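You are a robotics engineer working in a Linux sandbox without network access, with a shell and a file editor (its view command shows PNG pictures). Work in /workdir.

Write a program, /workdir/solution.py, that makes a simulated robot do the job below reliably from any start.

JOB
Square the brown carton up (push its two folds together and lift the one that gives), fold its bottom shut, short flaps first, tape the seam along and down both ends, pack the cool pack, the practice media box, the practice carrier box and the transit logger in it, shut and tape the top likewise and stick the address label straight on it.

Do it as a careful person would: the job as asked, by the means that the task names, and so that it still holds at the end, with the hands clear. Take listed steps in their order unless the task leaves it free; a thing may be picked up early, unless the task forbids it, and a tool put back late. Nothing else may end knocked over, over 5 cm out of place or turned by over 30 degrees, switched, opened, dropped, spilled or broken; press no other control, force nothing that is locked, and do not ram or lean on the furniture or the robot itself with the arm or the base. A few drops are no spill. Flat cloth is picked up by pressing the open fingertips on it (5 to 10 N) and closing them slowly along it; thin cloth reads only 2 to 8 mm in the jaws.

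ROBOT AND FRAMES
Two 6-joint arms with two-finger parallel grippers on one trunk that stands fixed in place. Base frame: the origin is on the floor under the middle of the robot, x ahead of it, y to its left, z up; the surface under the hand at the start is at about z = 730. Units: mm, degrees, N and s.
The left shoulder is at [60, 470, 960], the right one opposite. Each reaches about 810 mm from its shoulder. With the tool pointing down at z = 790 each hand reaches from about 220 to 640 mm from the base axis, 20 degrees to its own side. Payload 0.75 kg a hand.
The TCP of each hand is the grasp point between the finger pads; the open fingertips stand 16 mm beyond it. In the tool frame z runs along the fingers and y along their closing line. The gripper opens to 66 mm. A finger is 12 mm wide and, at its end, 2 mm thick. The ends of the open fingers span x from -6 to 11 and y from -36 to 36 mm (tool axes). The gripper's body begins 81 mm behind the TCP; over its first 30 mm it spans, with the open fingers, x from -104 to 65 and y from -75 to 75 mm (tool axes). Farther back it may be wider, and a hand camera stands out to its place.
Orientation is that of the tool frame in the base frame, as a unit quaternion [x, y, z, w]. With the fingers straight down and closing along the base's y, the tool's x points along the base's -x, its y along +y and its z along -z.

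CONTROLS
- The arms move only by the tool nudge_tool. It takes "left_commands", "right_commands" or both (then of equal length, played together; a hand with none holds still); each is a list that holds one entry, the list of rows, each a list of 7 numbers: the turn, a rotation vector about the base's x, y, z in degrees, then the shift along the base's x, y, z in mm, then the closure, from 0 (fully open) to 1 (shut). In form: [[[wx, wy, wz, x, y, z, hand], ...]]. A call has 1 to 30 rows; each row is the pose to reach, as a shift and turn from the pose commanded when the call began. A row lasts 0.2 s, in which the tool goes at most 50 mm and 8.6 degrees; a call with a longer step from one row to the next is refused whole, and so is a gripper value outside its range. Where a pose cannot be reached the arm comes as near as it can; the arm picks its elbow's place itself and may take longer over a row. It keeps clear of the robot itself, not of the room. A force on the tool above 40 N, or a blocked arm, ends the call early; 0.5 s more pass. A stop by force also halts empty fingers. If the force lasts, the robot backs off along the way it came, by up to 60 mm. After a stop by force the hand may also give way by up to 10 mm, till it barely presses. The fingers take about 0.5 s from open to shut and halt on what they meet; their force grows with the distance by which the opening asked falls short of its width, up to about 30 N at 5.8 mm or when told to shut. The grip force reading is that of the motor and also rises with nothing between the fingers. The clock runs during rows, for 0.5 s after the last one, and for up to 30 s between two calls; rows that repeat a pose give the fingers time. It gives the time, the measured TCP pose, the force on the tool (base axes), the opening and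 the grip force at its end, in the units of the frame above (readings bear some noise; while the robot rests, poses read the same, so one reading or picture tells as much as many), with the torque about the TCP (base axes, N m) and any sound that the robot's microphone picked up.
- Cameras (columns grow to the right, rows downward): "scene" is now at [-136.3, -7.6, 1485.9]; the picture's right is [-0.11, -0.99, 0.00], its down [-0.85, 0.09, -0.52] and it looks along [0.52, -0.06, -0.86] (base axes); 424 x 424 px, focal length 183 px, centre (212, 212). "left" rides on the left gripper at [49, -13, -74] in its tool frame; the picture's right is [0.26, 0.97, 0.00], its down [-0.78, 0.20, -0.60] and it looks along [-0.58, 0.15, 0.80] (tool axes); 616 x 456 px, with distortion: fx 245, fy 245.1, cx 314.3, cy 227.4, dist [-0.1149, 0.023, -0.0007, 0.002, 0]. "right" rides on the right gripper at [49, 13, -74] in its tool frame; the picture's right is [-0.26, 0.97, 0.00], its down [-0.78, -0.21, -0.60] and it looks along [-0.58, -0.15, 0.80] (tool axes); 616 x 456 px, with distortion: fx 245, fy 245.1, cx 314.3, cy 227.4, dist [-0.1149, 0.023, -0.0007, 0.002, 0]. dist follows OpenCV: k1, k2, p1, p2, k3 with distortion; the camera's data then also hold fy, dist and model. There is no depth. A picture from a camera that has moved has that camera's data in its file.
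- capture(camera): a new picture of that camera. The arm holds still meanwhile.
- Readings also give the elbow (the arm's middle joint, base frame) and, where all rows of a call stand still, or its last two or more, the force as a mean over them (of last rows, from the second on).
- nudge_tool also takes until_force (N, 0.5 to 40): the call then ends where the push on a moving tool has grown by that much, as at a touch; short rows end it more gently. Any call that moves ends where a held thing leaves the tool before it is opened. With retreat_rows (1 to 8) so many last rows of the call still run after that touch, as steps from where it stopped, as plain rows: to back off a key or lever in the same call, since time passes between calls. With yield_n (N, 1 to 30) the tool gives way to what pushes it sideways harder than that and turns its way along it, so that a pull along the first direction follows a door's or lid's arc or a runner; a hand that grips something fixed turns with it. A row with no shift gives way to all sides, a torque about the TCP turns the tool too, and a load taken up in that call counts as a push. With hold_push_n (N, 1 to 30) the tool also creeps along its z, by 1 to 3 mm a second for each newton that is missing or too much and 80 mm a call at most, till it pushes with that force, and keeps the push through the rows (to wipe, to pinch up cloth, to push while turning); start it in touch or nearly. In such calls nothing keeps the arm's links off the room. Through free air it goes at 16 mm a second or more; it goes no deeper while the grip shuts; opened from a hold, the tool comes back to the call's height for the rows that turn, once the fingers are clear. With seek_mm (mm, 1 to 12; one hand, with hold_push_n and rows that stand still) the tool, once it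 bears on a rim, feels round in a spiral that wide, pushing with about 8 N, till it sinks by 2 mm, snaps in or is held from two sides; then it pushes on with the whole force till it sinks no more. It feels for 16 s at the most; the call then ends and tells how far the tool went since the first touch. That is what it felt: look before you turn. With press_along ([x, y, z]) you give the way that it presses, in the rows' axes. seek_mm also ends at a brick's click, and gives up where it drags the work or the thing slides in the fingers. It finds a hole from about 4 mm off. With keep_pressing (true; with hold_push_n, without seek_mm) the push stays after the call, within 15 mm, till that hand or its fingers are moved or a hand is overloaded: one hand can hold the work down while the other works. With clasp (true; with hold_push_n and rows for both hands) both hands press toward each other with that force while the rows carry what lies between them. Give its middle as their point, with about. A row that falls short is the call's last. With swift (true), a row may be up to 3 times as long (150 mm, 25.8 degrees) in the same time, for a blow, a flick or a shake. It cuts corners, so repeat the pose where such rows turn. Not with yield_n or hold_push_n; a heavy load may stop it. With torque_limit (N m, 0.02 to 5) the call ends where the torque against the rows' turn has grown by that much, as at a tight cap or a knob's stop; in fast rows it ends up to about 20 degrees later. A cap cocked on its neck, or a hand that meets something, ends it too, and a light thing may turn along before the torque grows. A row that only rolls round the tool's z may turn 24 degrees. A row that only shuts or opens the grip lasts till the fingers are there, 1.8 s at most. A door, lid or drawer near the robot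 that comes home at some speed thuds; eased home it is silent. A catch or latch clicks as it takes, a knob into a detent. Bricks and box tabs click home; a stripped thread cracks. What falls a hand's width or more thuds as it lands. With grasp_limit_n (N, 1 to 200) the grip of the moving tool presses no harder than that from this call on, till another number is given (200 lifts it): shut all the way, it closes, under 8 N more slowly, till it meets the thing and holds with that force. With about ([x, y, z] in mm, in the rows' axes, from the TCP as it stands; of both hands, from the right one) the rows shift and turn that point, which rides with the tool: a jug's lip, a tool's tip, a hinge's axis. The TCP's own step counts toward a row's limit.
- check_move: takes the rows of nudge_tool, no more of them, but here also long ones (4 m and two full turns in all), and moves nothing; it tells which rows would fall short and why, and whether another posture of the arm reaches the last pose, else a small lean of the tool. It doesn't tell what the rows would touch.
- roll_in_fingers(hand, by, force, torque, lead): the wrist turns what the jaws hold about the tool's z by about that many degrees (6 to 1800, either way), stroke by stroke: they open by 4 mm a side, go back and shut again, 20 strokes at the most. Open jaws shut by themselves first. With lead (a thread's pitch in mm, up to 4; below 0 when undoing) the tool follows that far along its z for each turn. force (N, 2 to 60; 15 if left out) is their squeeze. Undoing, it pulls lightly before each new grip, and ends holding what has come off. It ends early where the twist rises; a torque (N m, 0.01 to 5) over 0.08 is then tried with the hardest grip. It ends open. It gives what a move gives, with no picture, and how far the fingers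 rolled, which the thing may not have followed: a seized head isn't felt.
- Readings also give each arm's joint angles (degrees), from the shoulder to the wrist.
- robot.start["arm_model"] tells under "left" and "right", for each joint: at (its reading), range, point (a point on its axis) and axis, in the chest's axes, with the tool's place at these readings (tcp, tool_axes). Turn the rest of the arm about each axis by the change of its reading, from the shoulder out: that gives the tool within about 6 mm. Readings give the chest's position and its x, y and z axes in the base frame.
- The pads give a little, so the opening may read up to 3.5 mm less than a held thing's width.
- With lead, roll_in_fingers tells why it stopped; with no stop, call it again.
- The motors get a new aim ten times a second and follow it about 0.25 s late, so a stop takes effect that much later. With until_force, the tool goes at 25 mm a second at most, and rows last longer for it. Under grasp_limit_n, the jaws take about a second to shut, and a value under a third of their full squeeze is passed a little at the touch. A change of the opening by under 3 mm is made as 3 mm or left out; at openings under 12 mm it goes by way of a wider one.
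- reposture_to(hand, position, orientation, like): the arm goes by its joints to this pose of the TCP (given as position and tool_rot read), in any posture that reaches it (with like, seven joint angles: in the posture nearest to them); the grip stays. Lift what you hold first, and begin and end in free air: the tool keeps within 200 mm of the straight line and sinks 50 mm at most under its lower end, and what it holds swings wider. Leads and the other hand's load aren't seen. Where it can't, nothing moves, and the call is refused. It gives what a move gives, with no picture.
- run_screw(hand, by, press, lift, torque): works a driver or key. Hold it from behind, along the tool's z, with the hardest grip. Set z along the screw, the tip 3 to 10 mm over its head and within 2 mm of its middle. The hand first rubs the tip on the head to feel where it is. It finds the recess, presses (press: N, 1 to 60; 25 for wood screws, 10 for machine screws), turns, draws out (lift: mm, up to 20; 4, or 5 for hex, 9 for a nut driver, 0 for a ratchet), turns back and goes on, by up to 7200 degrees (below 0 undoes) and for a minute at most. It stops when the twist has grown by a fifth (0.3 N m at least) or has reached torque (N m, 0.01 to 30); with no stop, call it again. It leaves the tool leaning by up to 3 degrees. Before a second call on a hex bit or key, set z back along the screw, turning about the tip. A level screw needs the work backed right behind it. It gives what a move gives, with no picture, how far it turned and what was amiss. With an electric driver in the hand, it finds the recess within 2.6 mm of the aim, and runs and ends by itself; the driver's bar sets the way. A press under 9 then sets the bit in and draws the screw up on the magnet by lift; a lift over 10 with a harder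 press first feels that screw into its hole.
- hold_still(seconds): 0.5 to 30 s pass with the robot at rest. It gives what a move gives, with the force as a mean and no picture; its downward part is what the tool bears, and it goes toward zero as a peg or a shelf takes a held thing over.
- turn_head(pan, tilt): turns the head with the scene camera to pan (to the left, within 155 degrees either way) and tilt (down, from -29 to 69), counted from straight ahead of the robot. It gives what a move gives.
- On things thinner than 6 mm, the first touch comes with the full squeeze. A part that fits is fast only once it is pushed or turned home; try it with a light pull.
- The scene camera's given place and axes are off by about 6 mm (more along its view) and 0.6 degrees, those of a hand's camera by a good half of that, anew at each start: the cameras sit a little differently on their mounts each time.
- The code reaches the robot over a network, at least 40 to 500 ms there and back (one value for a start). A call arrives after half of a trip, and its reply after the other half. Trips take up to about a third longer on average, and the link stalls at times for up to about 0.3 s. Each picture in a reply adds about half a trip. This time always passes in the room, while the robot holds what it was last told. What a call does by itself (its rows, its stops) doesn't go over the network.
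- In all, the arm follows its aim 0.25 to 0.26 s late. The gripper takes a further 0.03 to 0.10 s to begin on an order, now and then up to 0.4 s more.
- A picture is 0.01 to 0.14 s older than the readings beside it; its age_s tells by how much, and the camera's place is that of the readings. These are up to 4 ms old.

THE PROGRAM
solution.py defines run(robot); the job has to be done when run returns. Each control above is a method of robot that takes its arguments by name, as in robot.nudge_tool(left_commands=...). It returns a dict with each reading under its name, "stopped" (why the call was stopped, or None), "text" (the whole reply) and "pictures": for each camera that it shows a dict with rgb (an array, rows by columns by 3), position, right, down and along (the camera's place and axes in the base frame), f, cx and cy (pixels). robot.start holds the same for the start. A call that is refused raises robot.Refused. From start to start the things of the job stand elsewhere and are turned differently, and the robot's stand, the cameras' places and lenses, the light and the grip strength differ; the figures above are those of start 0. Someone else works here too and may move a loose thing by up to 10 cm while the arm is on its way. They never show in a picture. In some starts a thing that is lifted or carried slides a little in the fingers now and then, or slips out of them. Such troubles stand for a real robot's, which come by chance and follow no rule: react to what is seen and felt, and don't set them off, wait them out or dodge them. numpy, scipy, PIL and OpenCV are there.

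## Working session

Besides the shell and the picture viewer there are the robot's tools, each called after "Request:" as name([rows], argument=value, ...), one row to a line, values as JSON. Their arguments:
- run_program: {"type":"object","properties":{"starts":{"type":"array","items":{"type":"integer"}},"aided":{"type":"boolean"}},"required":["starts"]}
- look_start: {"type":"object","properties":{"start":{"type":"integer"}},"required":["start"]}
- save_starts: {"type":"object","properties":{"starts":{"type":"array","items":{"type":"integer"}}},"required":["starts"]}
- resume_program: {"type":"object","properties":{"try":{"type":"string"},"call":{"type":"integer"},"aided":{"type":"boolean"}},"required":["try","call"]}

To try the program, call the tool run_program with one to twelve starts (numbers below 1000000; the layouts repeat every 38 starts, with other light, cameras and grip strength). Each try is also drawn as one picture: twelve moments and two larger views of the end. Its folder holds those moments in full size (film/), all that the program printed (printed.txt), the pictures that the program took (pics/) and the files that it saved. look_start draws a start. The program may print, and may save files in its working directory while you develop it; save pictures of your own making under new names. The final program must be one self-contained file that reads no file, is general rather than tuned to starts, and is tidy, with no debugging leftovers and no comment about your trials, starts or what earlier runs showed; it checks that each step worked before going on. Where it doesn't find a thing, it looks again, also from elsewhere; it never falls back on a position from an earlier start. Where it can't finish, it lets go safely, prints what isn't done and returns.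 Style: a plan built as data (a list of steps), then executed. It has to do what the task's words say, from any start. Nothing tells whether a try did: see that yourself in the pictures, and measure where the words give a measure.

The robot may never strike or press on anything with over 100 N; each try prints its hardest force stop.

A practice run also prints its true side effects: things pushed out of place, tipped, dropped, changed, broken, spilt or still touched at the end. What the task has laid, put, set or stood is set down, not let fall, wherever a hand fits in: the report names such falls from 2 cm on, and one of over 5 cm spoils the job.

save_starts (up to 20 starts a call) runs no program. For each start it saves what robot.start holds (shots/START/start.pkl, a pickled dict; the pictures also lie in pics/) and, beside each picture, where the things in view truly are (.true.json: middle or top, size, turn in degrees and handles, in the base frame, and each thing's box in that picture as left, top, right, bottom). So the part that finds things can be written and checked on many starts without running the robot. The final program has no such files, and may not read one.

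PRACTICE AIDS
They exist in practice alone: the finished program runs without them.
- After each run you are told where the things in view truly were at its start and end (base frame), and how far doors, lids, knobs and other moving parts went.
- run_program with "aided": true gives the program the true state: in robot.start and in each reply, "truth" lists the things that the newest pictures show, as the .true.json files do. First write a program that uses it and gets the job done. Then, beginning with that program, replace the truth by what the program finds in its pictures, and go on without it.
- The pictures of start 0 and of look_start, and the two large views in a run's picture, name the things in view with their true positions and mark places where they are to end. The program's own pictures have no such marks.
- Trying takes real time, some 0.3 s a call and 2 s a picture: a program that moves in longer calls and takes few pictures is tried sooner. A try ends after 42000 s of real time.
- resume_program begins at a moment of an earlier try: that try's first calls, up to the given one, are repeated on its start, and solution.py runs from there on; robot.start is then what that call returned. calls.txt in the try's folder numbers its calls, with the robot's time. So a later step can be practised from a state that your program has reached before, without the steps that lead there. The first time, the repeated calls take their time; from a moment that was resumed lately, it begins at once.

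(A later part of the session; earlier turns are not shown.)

Request:
run_program(starts=[230,20,21,22,23,24,25,26,27])

```text
start 230: the program ran to its end; ended at 1260 s after 738 calls; force stops 0; side effects: none; picture: runs/122_start230/film.png
truly, at the start (base frame, mm): cool pack middle [318.0, 231.0, 742.0], turned -24.0 degrees; brown carton inside top [422.0, -114.0, 808.0], turned -77.0 degrees; practice media box middle [299.0, 386.0, 749.0], turned -38.0 degrees; practice carrier box middle [470.0, 138.0, 743.0], turned -60.0 degrees; transit logger middle [577.0, 158.0, 739.0], turned -137.0 degrees; address label middle [409.0, -614.0, 806.0], turned -103.0 degrees; brown carton back bottom flap middle [413.0, -270.0, 741.0], turned to 0.0 degrees (shut 90.0, open 0.0); brown carton front bottom flap middle [379.0, -124.0, 732.0], turned to 0.0 degrees (shut 90.0, open 0.0); brown carton back wall middle [500.0, -250.0, 741.0], turned to 178.0 degrees (shut 90.0, open 0.0); brown carton left bottom flap middle [375.0, -89.0, 738.0], turned to 0.0 degrees (shut 90.0, open 0.0); brown carton left wall middle [458.0, -70.0, 738.0], turned to 2.0 degrees (shut 90.0, open 0.0); brown carton back top flap middle [586.0, -230.0, 741.0], turned to 0.0 degrees (shut 90.0, open 0.0); blue tape gun middle [446.0, -441.0, 759.0], turned -7.0 degrees; brown carton front top flap middle [552.0, -84.0, 732.0], turned to 0.0 degrees (shut 90.0, open 0.0); brown carton left top flap middle [541.0, -51.0, 738.0], turned to 0.0 degrees (shut 90.0, open 0.0); carton leaflet middle [772.0, -73.0, 863.0], turned -87.0 degrees
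truly, at the end (base frame, mm): brown carton middle [497.0, -92.0, 782.0], turned -69.0 degrees; address label middle [414.0, -126.0, 835.0], turned 22.0 degrees; blue tape gun middle [450.0, -444.0, 759.0], turned -8.0 degrees; label feeder middle [434.0, -621.0, 767.0], turned -103.0 degrees; brown carton right top flap middle [452.0, -189.0, 829.0], turned to 90.0 degrees (shut 90.0, open 0.0); brown carton right wall middle [466.0, -224.0, 782.0], turned to 89.5 degrees (shut 90.0, open 0.0); brown carton back top flap middle [390.0, -134.0, 833.0], turned to 90.3 degrees (shut 90.0, open 0.0); brown carton back wall middle [354.0, -148.0, 782.0], turned to 90.5 degrees (shut 90.0, open 0.0); brown carton front top flap middle [461.0, -106.0, 833.0], turned to 90.2 degrees (shut 90.0, open 0.0); brown carton left wall middle [385.0, -16.0, 782.0], turned to 89.5 degrees (shut 90.0, open 0.0); brown carton left top flap middle [399.0, -51.0, 829.0], turned to 90.0 degrees (shut 90.0, open 0.0)
truly, parts that move: brown carton back bottom flap turns from 90 (shut) to 0 (open) degrees: 0 at the start, -0.1 to 90.3 on the way, 90 at the end; brown carton front bottom flap turns from 90 (shut) to 0 (open) degrees: 0 at the start, 0 to 90.3 on the way, 90 at the end; brown carton back wall turns from 90 (shut) to 0 (open) degrees: 178 at the start, 45 to 178 on the way, 90.5 at the end; brown carton left bottom flap turns from 90 (shut) to 0 (open) degrees: 0 at the start, 0 to 108.9 on the way, 89.7 at the end; brown carton left wall turns from 90 (shut) to 0 (open) degrees: 2 at the start, 2 to 135 on the way, 89.5 at the end; brown carton back top flap turns from 90 (shut) to 0 (open) degrees: 0 at the start, -30.3 to 90.3 on the way, 90.3 at the end; brown carton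 front top flap turns from 90 (shut) to 0 (open) degrees: 0 at the start, -42.4 to 90.3 on the way, 90.2 at the end; brown carton left top flap turns from 90 (shut) to 0 (open) degrees: 0 at the start, -0.3 to 109.3 on the way, 90 at the end
Done.

start 20: the program ran to its end; ended at 1480 s after 777 calls; force stops 0; side effects: none; picture: runs/122_start20/film.png
truly, at the start (base frame, mm): brown carton middle [333.0, 26.0, 732.0], turned -90.0 degrees; cool pack middle [517.0, 219.0, 742.0], turned -71.0 degrees; brown carton inside top [288.0, 26.0, 808.0], turned -90.0 degrees; practice media box middle [355.0, 281.0, 749.0], turned 91.0 degrees; practice carrier box middle [247.0, 283.0, 743.0], turned -115.0 degrees; transit logger middle [337.0, 457.0, 739.0], turned -117.0 degrees; address label middle [337.0, -530.0, 806.0], turned -60.0 degrees; brown carton back wall middle [332.0, -124.0, 741.0], turned to 178.0 degrees (shut 90.0, open 0.0); brown carton left wall middle [333.0, 61.0, 738.0], turned to 2.0 degrees (shut 90.0, open 0.0); brown carton back top flap middle [421.0, -125.0, 741.0], turned to 0.0 degrees (shut 90.0, open 0.0); brown carton front top flap middle [422.0, 25.0, 732.0], turned to 0.0 degrees (shut 90.0, open 0.0); brown carton left top flap middle [418.0, 60.0, 738.0], turned to 0.0 degrees (shut 90.0, open 0.0); brown carton back bottom flap middle [243.0, -124.0, 741.0], turned to 0.0 degrees (shut 90.0, open 0.0); brown carton front bottom flap middle [244.0, 26.0, 732.0], turned to 0.0 degrees (shut 90.0, open 0.0); brown carton left bottom flap middle [248.0, 61.0, 738.0], turned to 0.0 degrees (shut 90.0, open 0.0); blue tape gun middle [363.0, -329.0, 759.0], turned 8.0 degrees
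truly, at the end (base frame, mm): brown carton middle [493.0, -82.0, 782.0], turned -67.0 degrees; address label middle [348.0, -537.0, 805.0], turned -46.0 degrees; label feeder middle [359.0, -517.0, 767.0], turned -60.0 degrees; blue tape gun middle [374.0, -333.0, 759.0], turned 6.0 degrees; brown carton right top flap middle [451.0, -182.0, 829.0], turned to 90.0 degrees (shut 90.0, open 0.0); brown carton right wall middle [466.0, -217.0, 782.0], turned to 87.8 degrees (shut 90.0, open 0.0); brown carton back top flap middle [389.0, -131.0, 833.0], turned to 90.2 degrees (shut 90.0, open 0.0); brown carton back wall middle [353.0, -146.0, 782.0], turned to 92.2 degrees (shut 90.0, open 0.0); brown carton front top flap middle [458.0, -96.0, 833.0], turned to 90.3 degrees (shut 90.0, open 0.0); brown carton left wall middle [380.0, -11.0, 782.0], turned to 87.8 degrees (shut 90.0, open 0.0); brown carton left top flap middle [396.0, -45.0, 829.0], turned to 90.0 degrees (shut 90.0, open 0.0)
truly, parts that move: brown carton back wall turns from 90 (shut) to 0 (open) degrees: 178 at the start, 45 to 178 on the way, 92.2 at the end; brown carton left wall turns from 90 (shut) to 0 (open) degrees: 2 at the start, 2 to 135 on the way, 87.8 at the end; brown carton back top flap turns from 90 (shut) to 0 (open) degrees: 0 at the start, -29.1 to 90.3 on the way, 90.2 at the end; brown carton front top flap turns from 90 (shut) to 0 (open) degrees: 0 at the start, -37.4 to 90.3 on the way, 90.3 at the end; brown carton left top flap turns from 90 (shut) to 0 (open) degrees: 0 at the start, 0 to 109.4 on the way, 90 at the end; brown carton back bottom flap turns from 90 (shut) to 0 (open) degrees: 0 at the start, -0.9 to 90.3 on the way, 90 at the end; brown carton front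 bottom flap turns from 90 (shut) to 0 (open) degrees: 0 at the start, 0 to 90.3 on the way, 90 at the end; brown carton left bottom flap turns from 90 (shut) to 0 (open) degrees: 0 at the start, 0 to 108.7 on the way, 89.7 at the end
pack the transit logger: stopped in row 5 (left hand): the held thing left the tool
stick the address label on: the address label is not on the carton
stick the address label on: the address label is not on the carton
stick the address label on: the address label is not on the carton
Not done: stick the address label on; smooth the label down; take the hands clear

start 21: the program ran to its end; ended at 1077 s after 755 calls; force stops 0; side effects: none; picture: runs/122_start21/film.png
truly, at the start (base frame, mm): brown carton middle [391.0, 13.0, 732.0], turned -93.0 degrees; cool pack middle [278.0, 208.0, 742.0], turned 27.0 degrees; brown carton inside top [346.0, 15.0, 808.0], turned -93.0 degrees; practice media box middle [323.0, 412.0, 749.0], turned 23.0 degrees; practice carrier box middle [503.0, 214.0, 743.0], turned 67.0 degrees; transit logger middle [249.0, 313.0, 739.0], turned -22.0 degrees; address label middle [441.0, -488.0, 806.0], turned -93.0 degrees; brown carton back wall middle [382.0, -137.0, 741.0], turned to 178.0 degrees (shut 90.0, open 0.0); brown carton back bottom flap middle [293.0, -132.0, 741.0], turned to 0.0 degrees (shut 90.0, open 0.0); brown carton front bottom flap middle [302.0, 18.0, 732.0], turned to 0.0 degrees (shut 90.0, open 0.0); brown carton left wall middle [393.0, 48.0, 738.0], turned to 2.0 degrees (shut 90.0, open 0.0); brown carton left bottom flap middle [308.0, 53.0, 738.0], turned to 0.0 degrees (shut 90.0, open 0.0); brown carton back top flap middle [471.0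, -142.0, 741.0], turned to 0.0 degrees (shut 90.0, open 0.0); brown carton front top flap middle [479.0, 8.0, 732.0], turned to 0.0 degrees (shut 90.0, open 0.0); brown carton left top flap middle [477.0, 43.0, 738.0], turned to 0.0 degrees (shut 90.0, open 0.0); blue tape gun middle [452.0, -321.0, 759.0], turned 2.0 degrees
truly, at the end (base frame, mm): brown carton middle [496.0, -82.0, 782.0], turned -69.0 degrees; address label middle [422.0, -117.0, 835.0], turned 21.0 degrees; label feeder middle [467.0, -490.0, 767.0], turned -93.0 degrees; blue tape gun middle [457.0, -321.0, 759.0], turned 1.0 degrees; brown carton right top flap middle [451.0, -179.0, 829.0], turned to 90.0 degrees (shut 90.0, open 0.0); brown carton right wall middle [465.0, -214.0, 782.0], turned to 89.3 degrees (shut 90.0, open 0.0); brown carton back top flap middle [389.0, -125.0, 833.0], turned to 90.2 degrees (shut 90.0, open 0.0); brown carton back wall middle [353.0, -139.0, 782.0], turned to 90.7 degrees (shut 90.0, open 0.0); brown carton front top flap middle [460.0, -95.0, 833.0], turned to 90.3 degrees (shut 90.0, open 0.0); brown carton left wall middle [384.0, -6.0, 782.0], turned to 89.3 degrees (shut 90.0, open 0.0); brown carton left top flap middle [398.0, -41.0, 829.0], turned to 90.0 degrees (shut 90.0, open 0.0)
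truly, parts that move: brown carton back wall turns from 90 (shut) to 0 (open) degrees: 178 at the start, 45 to 178 on the way, 90.7 at the end; brown carton back bottom flap turns from 90 (shut) to 0 (open) degrees: 0 at the start, 0 to 90.3 on the way, 90 at the end; brown carton front bottom flap turns from 90 (shut) to 0 (open) degrees: 0 at the start, -0.8 to 90.3 on the way, 90 at the end; brown carton left wall turns from 90 (shut) to 0 (open) degrees: 2 at the start, 2 to 135 on the way, 89.3 at the end; brown carton left bottom flap turns from 90 (shut) to 0 (open) degrees: 0 at the start, 0 to 108.7 on the way, 89.7 at the end; brown carton back top flap turns from 90 (shut) to 0 (open) degrees: 0 at the start, -30.2 to 90.3 on the way, 90.2 at the end; brown carton front top flap turns from 90 (shut) to 0 (open) degrees: 0 at the start, -38.7 to 90.3 on the way, 90.3 at the end; brown carton left top flap turns from 90 (shut) to 0 (open) degrees: 0 at the start, -0.2 to 108.6 on the way, 90 at the end
Done.

start 22: the program ran to its end; ended at 1258 s after 691 calls; force stops 0; side effects: none; picture: runs/122_start22/film.png
truly, at the start (base frame, mm): brown carton middle [464.0, 22.0, 732.0], turned -81.0 degrees; cool pack middle [269.0, 207.0, 742.0], turned 177.0 degrees; brown carton inside top [420.0, 15.0, 808.0], turned -81.0 degrees; practice media box middle [262.0, 331.0, 749.0], turned -89.0 degrees; practice carrier box middle [477.0, 273.0, 743.0], turned -3.0 degrees; transit logger middle [495.0, 408.0, 739.0], turned 112.0 degrees; address label middle [344.0, -499.0, 806.0], turned -118.0 degrees; brown carton back bottom flap middle [399.0, -140.0, 741.0], turned to 0.0 degrees (shut 90.0, open 0.0); brown carton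 front bottom flap middle [376.0, 9.0, 732.0], turned to 0.0 degrees (shut 90.0, open 0.0); brown carton left bottom flap middle [375.0, 44.0, 738.0], turned to 0.0 degrees (shut 90.0, open 0.0); brown carton back wall middle [487.0, -126.0, 741.0], turned to 178.0 degrees (shut 90.0, open 0.0); brown carton left wall middle [459.0, 57.0, 738.0], turned to 2.0 degrees (shut 90.0, open 0.0); brown carton left top flap middle [543.0, 70.0, 738.0], turned to 0.0 degrees (shut 90.0, open 0.0); blue tape gun middle [390.0, -343.0, 759.0], turned 4.0 degrees; brown carton front top flap middle [552.0, 35.0, 732.0], turned to 0.0 degrees (shut 90.0, open 0.0); brown carton back top flap middle [574.0, -113.0, 741.0], turned to 0.0 degrees (shut 90.0, open 0.0)
truly, at the end (base frame, mm): brown carton middle [500.0, -89.0, 782.0], turned -67.0 degrees; address label middle [420.0, -124.0, 835.0], turned 22.0 degrees; label feeder middle [367.0, -511.0, 767.0], turned -118.0 degrees; blue tape gun middle [401.0, -342.0, 759.0], turned 4.0 degrees; brown carton right top flap middle [457.0, -187.0, 829.0], turned to 90.0 degrees (shut 90.0, open 0.0); brown carton right wall middle [472.0, -222.0, 782.0], turned to 89.7 degrees (shut 90.0, open 0.0); brown carton back top flap middle [393.0, -134.0, 833.0], turned to 90.3 degrees (shut 90.0, open 0.0); brown carton back wall middle [358.0, -149.0, 782.0], turned to 90.3 degrees (shut 90.0, open 0.0); brown carton front top flap middle [464.0, -104.0, 833.0], turned to 90.3 degrees (shut 90.0, open 0.0); brown carton left wall middle [386.0, -16.0, 782.0], turned to 89.7 degrees (shut 90.0, open 0.0); brown carton left top flap middle [400.0, -51.0, 829.0], turned to 90.0 degrees (shut 90.0, open 0.0)
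truly, parts that move: brown carton back bottom flap turns from 90 (shut) to 0 (open) degrees: 0 at the start, 0 to 90.3 on the way, 90 at the end; brown carton front bottom flap turns from 90 (shut) to 0 (open) degrees: 0 at the start, 0 to 90.3 on the way, 90 at the end; brown carton left bottom flap turns from 90 (shut) to 0 (open) degrees: 0 at the start, 0 to 109 on the way, 89.7 at the end; brown carton back wall turns from 90 (shut) to 0 (open) degrees: 178 at the start, 45 to 178 on the way, 90.3 at the end; brown carton left wall turns from 90 (shut) to 0 (open) degrees: 2 at the start, 2 to 135 on the way, 89.7 at the end; brown carton left top flap turns from 90 (shut) to 0 (open) degrees: 0 at the start, 0 to 109.2 on the way, 90 at the end; brown carton front top flap turns from 90 (shut) to 0 (open) degrees: 0 at the start, -40.9 to 90.3 on the way, 90.3 at the end; brown carton back top flap turns from 90 (shut) to 0 (open) degrees: 0 at the start, -29.6 to 90.3 on the way, 90.3 at the end
Done.

start 23: the program ran to its end; ended at 1056 s after 699 calls; force stops 0; side effects: none; picture: runs/122_start23/film.png
truly, at the start (base frame, mm): brown carton middle [366.0, -2.0, 732.0], turned -76.0 degrees; cool pack middle [326.0, 301.0, 742.0], turned 176.0 degrees; brown carton inside top [322.0, -12.0, 808.0], turned -76.0 degrees; practice media box middle [282.0, 417.0, 749.0], turned -34.0 degrees; practice carrier box middle [442.0, 245.0, 743.0], turned -88.0 degrees; transit logger middle [491.0, 416.0, 739.0], turned -123.0 degrees; address label middle [359.0, -508.0, 806.0], turned -89.0 degrees; brown carton back wall middle [401.0, -147.0, 741.0], turned to 178.0 degrees (shut 90.0, open 0.0); brown carton back bottom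 flap middle [315.0, -168.0, 741.0], turned to 0.0 degrees (shut 90.0, open 0.0); brown carton front bottom flap middle [279.0, -23.0, 732.0], turned to 0.0 degrees (shut 90.0, open 0.0); brown carton left wall middle [357.0, 33.0, 738.0], turned to 2.0 degrees (shut 90.0, open 0.0); brown carton left bottom flap middle [275.0, 12.0, 738.0], turned to 0.0 degrees (shut 90.0, open 0.0); brown carton back top flap middle [488.0, -126.0, 741.0], turned to 0.0 degrees (shut 90.0, open 0.0); brown carton front top flap middle [452.0, 20.0, 732.0], turned to 0.0 degrees (shut 90.0, open 0.0); brown carton left top flap middle [440.0, 53.0, 738.0], turned to 0.0 degrees (shut 90.0, open 0.0); blue tape gun middle [441.0, -344.0, 759.0], turned 7.0 degrees
truly, at the end (base frame, mm): brown carton middle [496.0, -81.0, 782.0], turned -68.0 degrees; address label middle [416.0, -113.0, 835.0], turned 21.0 degrees; label feeder middle [385.0, -508.0, 767.0], turned -89.0 degrees; blue tape gun middle [445.0, -343.0, 759.0], turned 8.0 degrees; brown carton right top flap middle [452.0, -181.0, 829.0], turned to 89.9 degrees (shut 90.0, open 0.0); brown carton right wall middle [467.0, -216.0, 782.0], turned to 88.4 degrees (shut 90.0, open 0.0); brown carton back top flap middle [391.0, -129.0, 833.0], turned to 90.2 degrees (shut 90.0, open 0.0); brown carton back wall middle [355.0, -143.0, 782.0], turned to 91.6 degrees (shut 90.0, open 0.0); brown carton front top flap middle [461.0, -96.0, 833.0], turned to 90.2 degrees (shut 90.0, open 0.0); brown carton left wall middle [384.0, -8.0, 782.0], turned to 88.4 degrees (shut 90.0, open 0.0); brown carton left top flap middle [399.0, -43.0, 829.0], turned to 89.9 degrees (shut 90.0, open 0.0)
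truly, parts that move: brown carton back wall turns from 90 (shut) to 0 (open) degrees: 178 at the start, 45 to 178 on the way, 91.6 at the end; brown carton back bottom flap turns from 90 (shut) to 0 (open) degrees: 0 at the start, -0.1 to 90.3 on the way, 90 at the end; brown carton front bottom flap turns from 90 (shut) to 0 (open) degrees: 0 at the start, 0 to 90.3 on the way, 90 at the end; brown carton left wall turns from 90 (shut) to 0 (open) degrees: 2 at the start, 2 to 135 on the way, 88.4 at the end; brown carton left bottom flap turns from 90 (shut) to 0 (open) degrees: 0 at the start, 0 to 108.3 on the way, 89.7 at the end; brown carton back top flap turns from 90 (shut) to 0 (open) degrees: 0 at the start, -32.7 to 90.3 on the way, 90.2 at the end; brown carton front top flap turns from 90 (shut) to 0 (open) degrees: 0 at the start, -41.4 to 90.3 on the way, 90.2 at the end; brown carton left top flap turns from 90 (shut) to 0 (open) degrees: 0 at the start, 0 to 108.7 on the way, 89.9 at the end
Done.

start 24: the program ran to its end; ended at 1184 s after 702 calls; force stops 0; side effects: none; picture: runs/122_start24/film.png
truly, at the start (base frame, mm): brown carton middle [358.0, -41.0, 732.0], turned -89.0 degrees; cool pack middle [442.0, 398.0, 742.0], turned 79.0 degrees; brown carton inside top [313.0, -42.0, 808.0], turned -89.0 degrees; practice media box middle [337.0, 340.0, 749.0], turned -36.0 degrees; practice carrier box middle [420.0, 201.0, 743.0], turned -82.0 degrees; transit logger middle [536.0, 204.0, 739.0], turned 126.0 degrees; address label middle [431.0, -587.0, 806.0], turned -77.0 degrees; brown carton back wall middle [360.0, -191.0, 741.0], turned to 178.0 degrees (shut 90.0, open 0.0); brown carton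 back bottom flap middle [272.0, -192.0, 741.0], turned to 0.0 degrees (shut 90.0, open 0.0); brown carton back top flap middle [449.0, -189.0, 741.0], turned to 0.0 degrees (shut 90.0, open 0.0); brown carton front bottom flap middle [269.0, -42.0, 732.0], turned to 0.0 degrees (shut 90.0, open 0.0); brown carton left wall middle [358.0, -6.0, 738.0], turned to 2.0 degrees (shut 90.0, open 0.0); brown carton left bottom flap middle [273.0, -7.0, 738.0], turned to 0.0 degrees (shut 90.0, open 0.0); brown carton front top flap middle [447.0, -40.0, 732.0], turned to 0.0 degrees (shut 90.0, open 0.0); brown carton left top flap middle [442.0, -4.0, 738.0], turned to 0.0 degrees (shut 90.0, open 0.0); blue tape gun middle [520.0, -396.0, 759.0], turned 0.0 degrees
truly, at the end (base frame, mm): brown carton middle [496.0, -82.0, 782.0], turned -67.0 degrees; address label middle [418.0, -115.0, 835.0], turned 22.0 degrees; label feeder middle [456.0, -582.0, 767.0], turned -77.0 degrees; blue tape gun middle [525.0, -397.0, 759.0], turned 1.0 degrees; brown carton right top flap middle [454.0, -183.0, 829.0], turned to 89.9 degrees (shut 90.0, open 0.0); brown carton right wall middle [469.0, -217.0, 782.0], turned to 88.3 degrees (shut 90.0, open 0.0); brown carton back top flap middle [391.0, -131.0, 833.0], turned to 90.2 degrees (shut 90.0, open 0.0); brown carton back wall middle [356.0, -146.0, 782.0], turned to 91.7 degrees (shut 90.0, open 0.0); brown carton front top flap middle [460.0, -97.0, 833.0], turned to 90.2 degrees (shut 90.0, open 0.0); brown carton left wall middle [382.0, -11.0, 782.0], turned to 88.3 degrees (shut 90.0, open 0.0); brown carton left top flap middle [398.0, -46.0, 829.0], turned to 89.9 degrees (shut 90.0, open 0.0)
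truly, parts that move: brown carton back wall turns from 90 (shut) to 0 (open) degrees: 178 at the start, 45 to 178 on the way, 91.7 at the end; brown carton back bottom flap turns from 90 (shut) to 0 (open) degrees: 0 at the start, -0.3 to 90.3 on the way, 90 at the end; brown carton back top flap turns from 90 (shut) to 0 (open) degrees: 0 at the start, -30 to 90.3 on the way, 90.2 at the end; brown carton front bottom flap turns from 90 (shut) to 0 (open) degrees: 0 at the start, 0 to 90.3 on the way, 90 at the end; brown carton left wall turns from 90 (shut) to 0 (open) degrees: 2 at the start, 2 to 135 on the way, 88.3 at the end; brown carton left bottom flap turns from 90 (shut) to 0 (open) degrees: 0 at the start, 0 to 108.3 on the way, 89.7 at the end; brown carton front top flap turns from 90 (shut) to 0 (open) degrees: 0 at the start, -40.5 to 90.3 on the way, 90.2 at the end; brown carton left top flap turns from 90 (shut) to 0 (open) degrees: 0 at the start, 0 to 109.1 on the way, 89.9 at the end
Done.

start 25: the program ran to its end; ended at 1054 s after 696 calls; force stops 0; side effects: none; picture: runs/122_start25/film.png
truly, at the start (base frame, mm): brown carton middle [473.0, 9.0, 732.0], turned -90.0 degrees; cool pack middle [311.0, 175.0, 742.0], turned 89.0 degrees; brown carton inside top [428.0, 9.0, 808.0], turned -90.0 degrees; practice media box middle [330.0, 405.0, 749.0], turned -133.0 degrees; practice carrier box middle [454.0, 227.0, 743.0], turned 139.0 degrees; transit logger middle [593.0, 303.0, 739.0], turned 6.0 degrees; address label middle [473.0, -538.0, 806.0], turned -96.0 degrees; brown carton left bottom flap middle [388.0, 44.0, 738.0], turned to 0.0 degrees (shut 90.0, open 0.0); brown carton back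 bottom flap middle [383.0, -141.0, 741.0], turned to 0.0 degrees (shut 90.0, open 0.0); brown carton front bottom flap middle [384.0, 9.0, 732.0], turned to 0.0 degrees (shut 90.0, open 0.0); brown carton left wall middle [473.0, 44.0, 738.0], turned to 2.0 degrees (shut 90.0, open 0.0); brown carton back wall middle [472.0, -141.0, 741.0], turned to 178.0 degrees (shut 90.0, open 0.0); brown carton left top flap middle [558.0, 44.0, 738.0], turned to 0.0 degrees (shut 90.0, open 0.0); brown carton front top flap middle [561.0, 9.0, 732.0], turned to 0.0 degrees (shut 90.0, open 0.0); brown carton back top flap middle [561.0, -141.0, 741.0], turned to 0.0 degrees (shut 90.0, open 0.0); blue tape gun middle [417.0, -346.0, 759.0], turned 9.0 degrees
truly, at the end (base frame, mm): brown carton middle [497.0, -91.0, 782.0], turned -67.0 degrees; address label middle [419.0, -134.0, 835.0], turned 22.0 degrees; label feeder middle [499.0, -541.0, 767.0], turned -96.0 degrees; blue tape gun middle [421.0, -342.0, 759.0], turned 9.0 degrees; brown carton right top flap middle [454.0, -189.0, 829.0], turned to 90.0 degrees (shut 90.0, open 0.0); brown carton right wall middle [469.0, -224.0, 782.0], turned to 89.9 degrees (shut 90.0, open 0.0); brown carton back top flap middle [390.0, -135.0, 833.0], turned to 90.3 degrees (shut 90.0, open 0.0); brown carton back wall middle [355.0, -150.0, 782.0], turned to 90.1 degrees (shut 90.0, open 0.0); brown carton front top flap middle [461.0, -106.0, 833.0], turned to 90.3 degrees (shut 90.0, open 0.0); brown carton left wall middle [382.0, -17.0, 782.0], turned to 89.9 degrees (shut 90.0, open 0.0); brown carton left top flap middle [397.0, -53.0, 829.0], turned to 90.0 degrees (shut 90.0, open 0.0)
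truly, parts that move: brown carton left bottom flap turns from 90 (shut) to 0 (open) degrees: 0 at the start, 0 to 109 on the way, 89.7 at the end; brown carton back bottom flap turns from 90 (shut) to 0 (open) degrees: 0 at the start, 0 to 90.3 on the way, 90 at the end; brown carton front bottom flap turns from 90 (shut) to 0 (open) degrees: 0 at the start, -0.1 to 90.3 on the way, 90 at the end; brown carton left wall turns from 90 (shut) to 0 (open) degrees: 2 at the start, 2 to 135 on the way, 89.9 at the end; brown carton back wall turns from 90 (shut) to 0 (open) degrees: 178 at the start, 45 to 178 on the way, 90.1 at the end; brown carton left top flap turns from 90 (shut) to 0 (open) degrees: 0 at the start, 0 to 110.6 on the way, 90 at the end; brown carton front top flap turns from 90 (shut) to 0 (open) degrees: 0 at the start, -43.1 to 90.3 on the way, 90.3 at the end; brown carton back top flap turns from 90 (shut) to 0 (open) degrees: 0 at the start, -33.4 to 90.3 on the way, 90.3 at the end
Done.

start 26: the program ran to its end; ended at 1214 s after 708 calls; force stops 0; side effects: none; picture: runs/122_start26/film.png
truly, at the start (base frame, mm): brown carton middle [357.0, -13.0, 732.0], turned -111.0 degrees; cool pack middle [511.0, 271.0, 742.0], turned 74.0 degrees; brown carton inside top [316.0, 3.0, 808.0], turned -111.0 degrees; practice media box middle [246.0, 290.0, 749.0], turned -65.0 degrees; practice carrier box middle [378.0, 310.0, 743.0], turned -31.0 degrees; transit logger middle [353.0, 428.0, 739.0], turned 170.0 degrees; address label middle [268.0, -515.0, 806.0], turned -107.0 degrees; brown carton back wall middle [304.0, -153.0, 741.0], turned to 178.0 degrees (shut 90.0, open 0.0); brown carton left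 wall middle [370.0, 20.0, 738.0], turned to 2.0 degrees (shut 90.0, open 0.0); brown carton front top flap middle [440.0, -45.0, 732.0], turned to 0.0 degrees (shut 90.0, open 0.0); brown carton left top flap middle [449.0, -10.0, 738.0], turned to 0.0 degrees (shut 90.0, open 0.0); brown carton back top flap middle [386.0, -185.0, 741.0], turned to 0.0 degrees (shut 90.0, open 0.0); brown carton front bottom flap middle [274.0, 19.0, 732.0], turned to 0.0 degrees (shut 90.0, open 0.0); brown carton left bottom flap middle [291.0, 50.0, 738.0], turned to 0.0 degrees (shut 90.0, open 0.0); brown carton back bottom flap middle [221.0, -121.0, 741.0], turned to 0.0 degrees (shut 90.0, open 0.0); blue tape gun middle [399.0, -346.0, 759.0], turned 8.0 degrees
truly, at the end (base frame, mm): brown carton middle [499.0, -87.0, 782.0], turned -67.0 degrees; address label middle [420.0, -122.0, 835.0], turned 21.0 degrees; label feeder middle [293.0, -523.0, 767.0], turned -107.0 degrees; blue tape gun middle [406.0, -347.0, 759.0], turned 8.0 degrees; brown carton right top flap middle [457.0, -186.0, 829.0], turned to 89.9 degrees (shut 90.0, open 0.0); brown carton right wall middle [472.0, -221.0, 782.0], turned to 89.0 degrees (shut 90.0, open 0.0); brown carton back top flap middle [394.0, -133.0, 833.0], turned to 90.2 degrees (shut 90.0, open 0.0); brown carton back wall middle [359.0, -148.0, 782.0], turned to 91.0 degrees (shut 90.0, open 0.0); brown carton front top flap middle [464.0, -101.0, 833.0], turned to 90.2 degrees (shut 90.0, open 0.0); brown carton left wall middle [386.0, -14.0, 782.0], turned to 89.0 degrees (shut 90.0, open 0.0); brown carton left top flap middle [401.0, -49.0, 829.0], turned to 89.9 degrees (shut 90.0, open 0.0)
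truly, parts that move: brown carton back wall turns from 90 (shut) to 0 (open) degrees: 178 at the start, 45 to 178 on the way, 91 at the end; brown carton left wall turns from 90 (shut) to 0 (open) degrees: 2 at the start, 2 to 135 on the way, 89 at the end; brown carton front top flap turns from 90 (shut) to 0 (open) degrees: 0 at the start, -41.9 to 90.3 on the way, 90.2 at the end; brown carton left top flap turns from 90 (shut) to 0 (open) degrees: 0 at the start, 0 to 108.9 on the way, 89.9 at the end; brown carton back top flap turns from 90 (shut) to 0 (open) degrees: 0 at the start, -31.6 to 90.3 on the way, 90.2 at the end; brown carton front bottom flap turns from 90 (shut) to 0 (open) degrees: 0 at the start, 0 to 90.3 on the way, 90 at the end; brown carton left bottom flap turns from 90 (shut) to 0 (open) degrees: 0 at the start, 0 to 108.2 on the way, 89.7 at the end; brown carton back bottom flap turns from 90 (shut) to 0 (open) degrees: 0 at the start, 0 to 90.3 on the way, 90 at the end
Done.

start 27: the program ran to its end; ended at 1025 s after 713 calls; force stops 0; side effects: none; picture: runs/122_start27/film.png
truly, at the start (base frame, mm): brown carton middle [395.0, 19.0, 732.0], turned -99.0 degrees; cool pack middle [409.0, 184.0, 742.0], turned -6.0 degrees; brown carton inside top [351.0, 26.0, 808.0], turned -99.0 degrees; practice media box middle [448.0, 347.0, 749.0], turned 178.0 degrees; practice carrier box middle [329.0, 415.0, 743.0], turned -33.0 degrees; transit logger middle [528.0, 241.0, 739.0], turned 103.0 degrees; address label middle [301.0, -574.0, 806.0], turned -92.0 degrees; brown carton back wall middle [372.0, -129.0, 741.0], turned to 178.0 degrees (shut 90.0, open 0.0); brown carton back bottom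 flap middle [285.0, -115.0, 741.0], turned to 0.0 degrees (shut 90.0, open 0.0); brown carton front bottom flap middle [307.0, 33.0, 732.0], turned to 0.0 degrees (shut 90.0, open 0.0); brown carton left wall middle [401.0, 54.0, 738.0], turned to 2.0 degrees (shut 90.0, open 0.0); brown carton left bottom flap middle [317.0, 67.0, 738.0], turned to 0.0 degrees (shut 90.0, open 0.0); brown carton back top flap middle [460.0, -142.0, 741.0], turned to 0.0 degrees (shut 90.0, open 0.0); brown carton front top flap middle [483.0, 6.0, 732.0], turned to 0.0 degrees (shut 90.0, open 0.0); brown carton left top flap middle [484.0, 41.0, 738.0], turned to 0.0 degrees (shut 90.0, open 0.0); blue tape gun middle [461.0, -363.0, 759.0], turned 5.0 degrees
truly, at the end (base frame, mm): brown carton middle [498.0, -84.0, 782.0], turned -67.0 degrees; address label middle [419.0, -119.0, 835.0], turned 22.0 degrees; label feeder middle [327.0, -575.0, 767.0], turned -92.0 degrees; blue tape gun middle [471.0, -364.0, 759.0], turned 6.0 degrees; brown carton right top flap middle [457.0, -184.0, 829.0], turned to 89.9 degrees (shut 90.0, open 0.0); brown carton right wall middle [472.0, -218.0, 782.0], turned to 89.1 degrees (shut 90.0, open 0.0); brown carton back top flap middle [393.0, -132.0, 833.0], turned to 90.2 degrees (shut 90.0, open 0.0); brown carton back wall middle [358.0, -147.0, 782.0], turned to 90.9 degrees (shut 90.0, open 0.0); brown carton front top flap middle [463.0, -99.0, 833.0], turned to 90.2 degrees (shut 90.0, open 0.0); brown carton left wall middle [384.0, -13.0, 782.0], turned to 89.1 degrees (shut 90.0, open 0.0); brown carton left top flap middle [399.0, -48.0, 829.0], turned to 89.9 degrees (shut 90.0, open 0.0)
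truly, parts that move: brown carton back wall turns from 90 (shut) to 0 (open) degrees: 178 at the start, 45 to 178 on the way, 90.9 at the end; brown carton back bottom flap turns from 90 (shut) to 0 (open) degrees: 0 at the start, 0 to 90.3 on the way, 90 at the end; brown carton front bottom flap turns from 90 (shut) to 0 (open) degrees: 0 at the start, 0 to 90.3 on the way, 90 at the end; brown carton left wall turns from 90 (shut) to 0 (open) degrees: 2 at the start, 2 to 135 on the way, 89.1 at the end; brown carton left bottom flap turns from 90 (shut) to 0 (open) degrees: 0 at the start, 0 to 108.8 on the way, 89.7 at the end; brown carton back top flap turns from 90 (shut) to 0 (open) degrees: 0 at the start, -29.2 to 90.3 on the way, 90.2 at the end; brown carton front top flap turns from 90 (shut) to 0 (open) degrees: 0 at the start, -40.9 to 90.3 on the way, 90.2 at the end; brown carton left top flap turns from 90 (shut) to 0 (open) degrees: 0 at the start, 0 to 113.8 on the way, 89.9 at the end
Done.
```

```bash
cd /workdir && cp solution.py tmp/final122.py && grep -n capture runs/122_start20/calls.txt | tail -42 | cut -c1-80 | tr '\n' ';'; ls runs/122_start20/pics | grep png | sort -n | tail -42 | tr '\n' ' '
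```

```text
661:661 1211.3 s capture;663:663 1214.0 s capture;665:665 1216.7 s capture;667:667 1219.3 s capture;669:669 1222.1 s capture;671:671 1224.9 s capture;673:673 1228.1 s capture;677:677 1239.5 s capture;679:679 1246.1 s capture;681:681 1248.7 s capture;683:683 1250.8 s capture;685:685 1253.6 s capture;687:687 1256.1 s capture;694:694 1285.6 s capture;706:706 1318.1 s capture;707:707 1318.7 s capture;708:708 1319.4 s capture;710:710 1325.1 s capture;711:711 1325.8 s capture;717:717 1340.0 s capture;718:718 1340.7 s capture;719:719 1341.4 s capture;720:720 1342.0 s capture;722:722 1348.9 s capture;729:729 1362.5 s capture;734:734 1375.3 s capture;735:735 1375.9 s capture;736:736 1376.6 s capture;737:737 1377.3 s capture;738:738 1377.9 s capture;741:741 1390.3 s capture;747:747 1402.9 s capture;752:752 1415.7 s capture;753:753 1416.3 s capture;754:754 1417.0 s capture;755:755 1417.6 s capture;756:756 1418.3 s capture;759:759 1430.8 s capture;766:766 1444.5 s capture;771:771 1457.3 s capture;772:772 1457.9 s capture;773:773 1458.6 s capture;695_right.png 697_right.png 699_right.png 701_right.png 703_right.png 705_right.png 707_right.png 711_right.png 713_right.png 716_right.png 718_right.png 720_right.png 722_right.png 729_right.png 742_scene.png 743_left.png 744_right.png 746_scene.png 747_right.png 753_scene.png 754_right.png 755_scene.png 756_left.png 758_scene.png 765_left.png 770_scene.png 771_left.png 772_right.png 773_scene.png 774_left.png 777_scene.png 783_left.png 788_scene.png 789_left.png 790_right.png 791_scene.png 792_left.png 795_scene.png 802_left.png 807_scene.png 808_left.png 809_right.png 
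```

```bash
cd /workdir && cat > tmp/mont.py <<'E'
import sys,numpy as np,cv2
from PIL import Image
run=sys.argv[1]; ims=[]
for n in sys.argv[2:]:
    im=np.array(Image.open(f'/workdir/runs/{run}/pics/{n}.png').convert('RGB'))
    if 'scene' in n: im=cv2.resize(im[230:424,130:392],(616,456),interpolation=cv2.INTER_CUBIC)
    else: im=im[::-1,::-1]
    ims.append(im)
while len(ims)%3: ims.append(ims[0]*0)
Image.fromarray(np.vstack([np.hstack(ims[i:i+3]) for i in range(0,len(ims),3)])).save('/workdir/tmp/m.png')
E
python3 tmp/mont.py 122_start20 746_scene 747_right 753_scene 754_right 758_scene 772_right; sed -n 709,717p runs/122_start20/calls.txt
```

```text
709 1324.7 s nudge_tool
710 1325.1 s capture
711 1325.8 s capture
712 1328.6 s nudge_tool
713 1329.8 s nudge_tool
714 1332.9 s nudge_tool
715 1335.0 s nudge_tool
716 1339.6 s nudge_tool
717 1340.0 s capture
```

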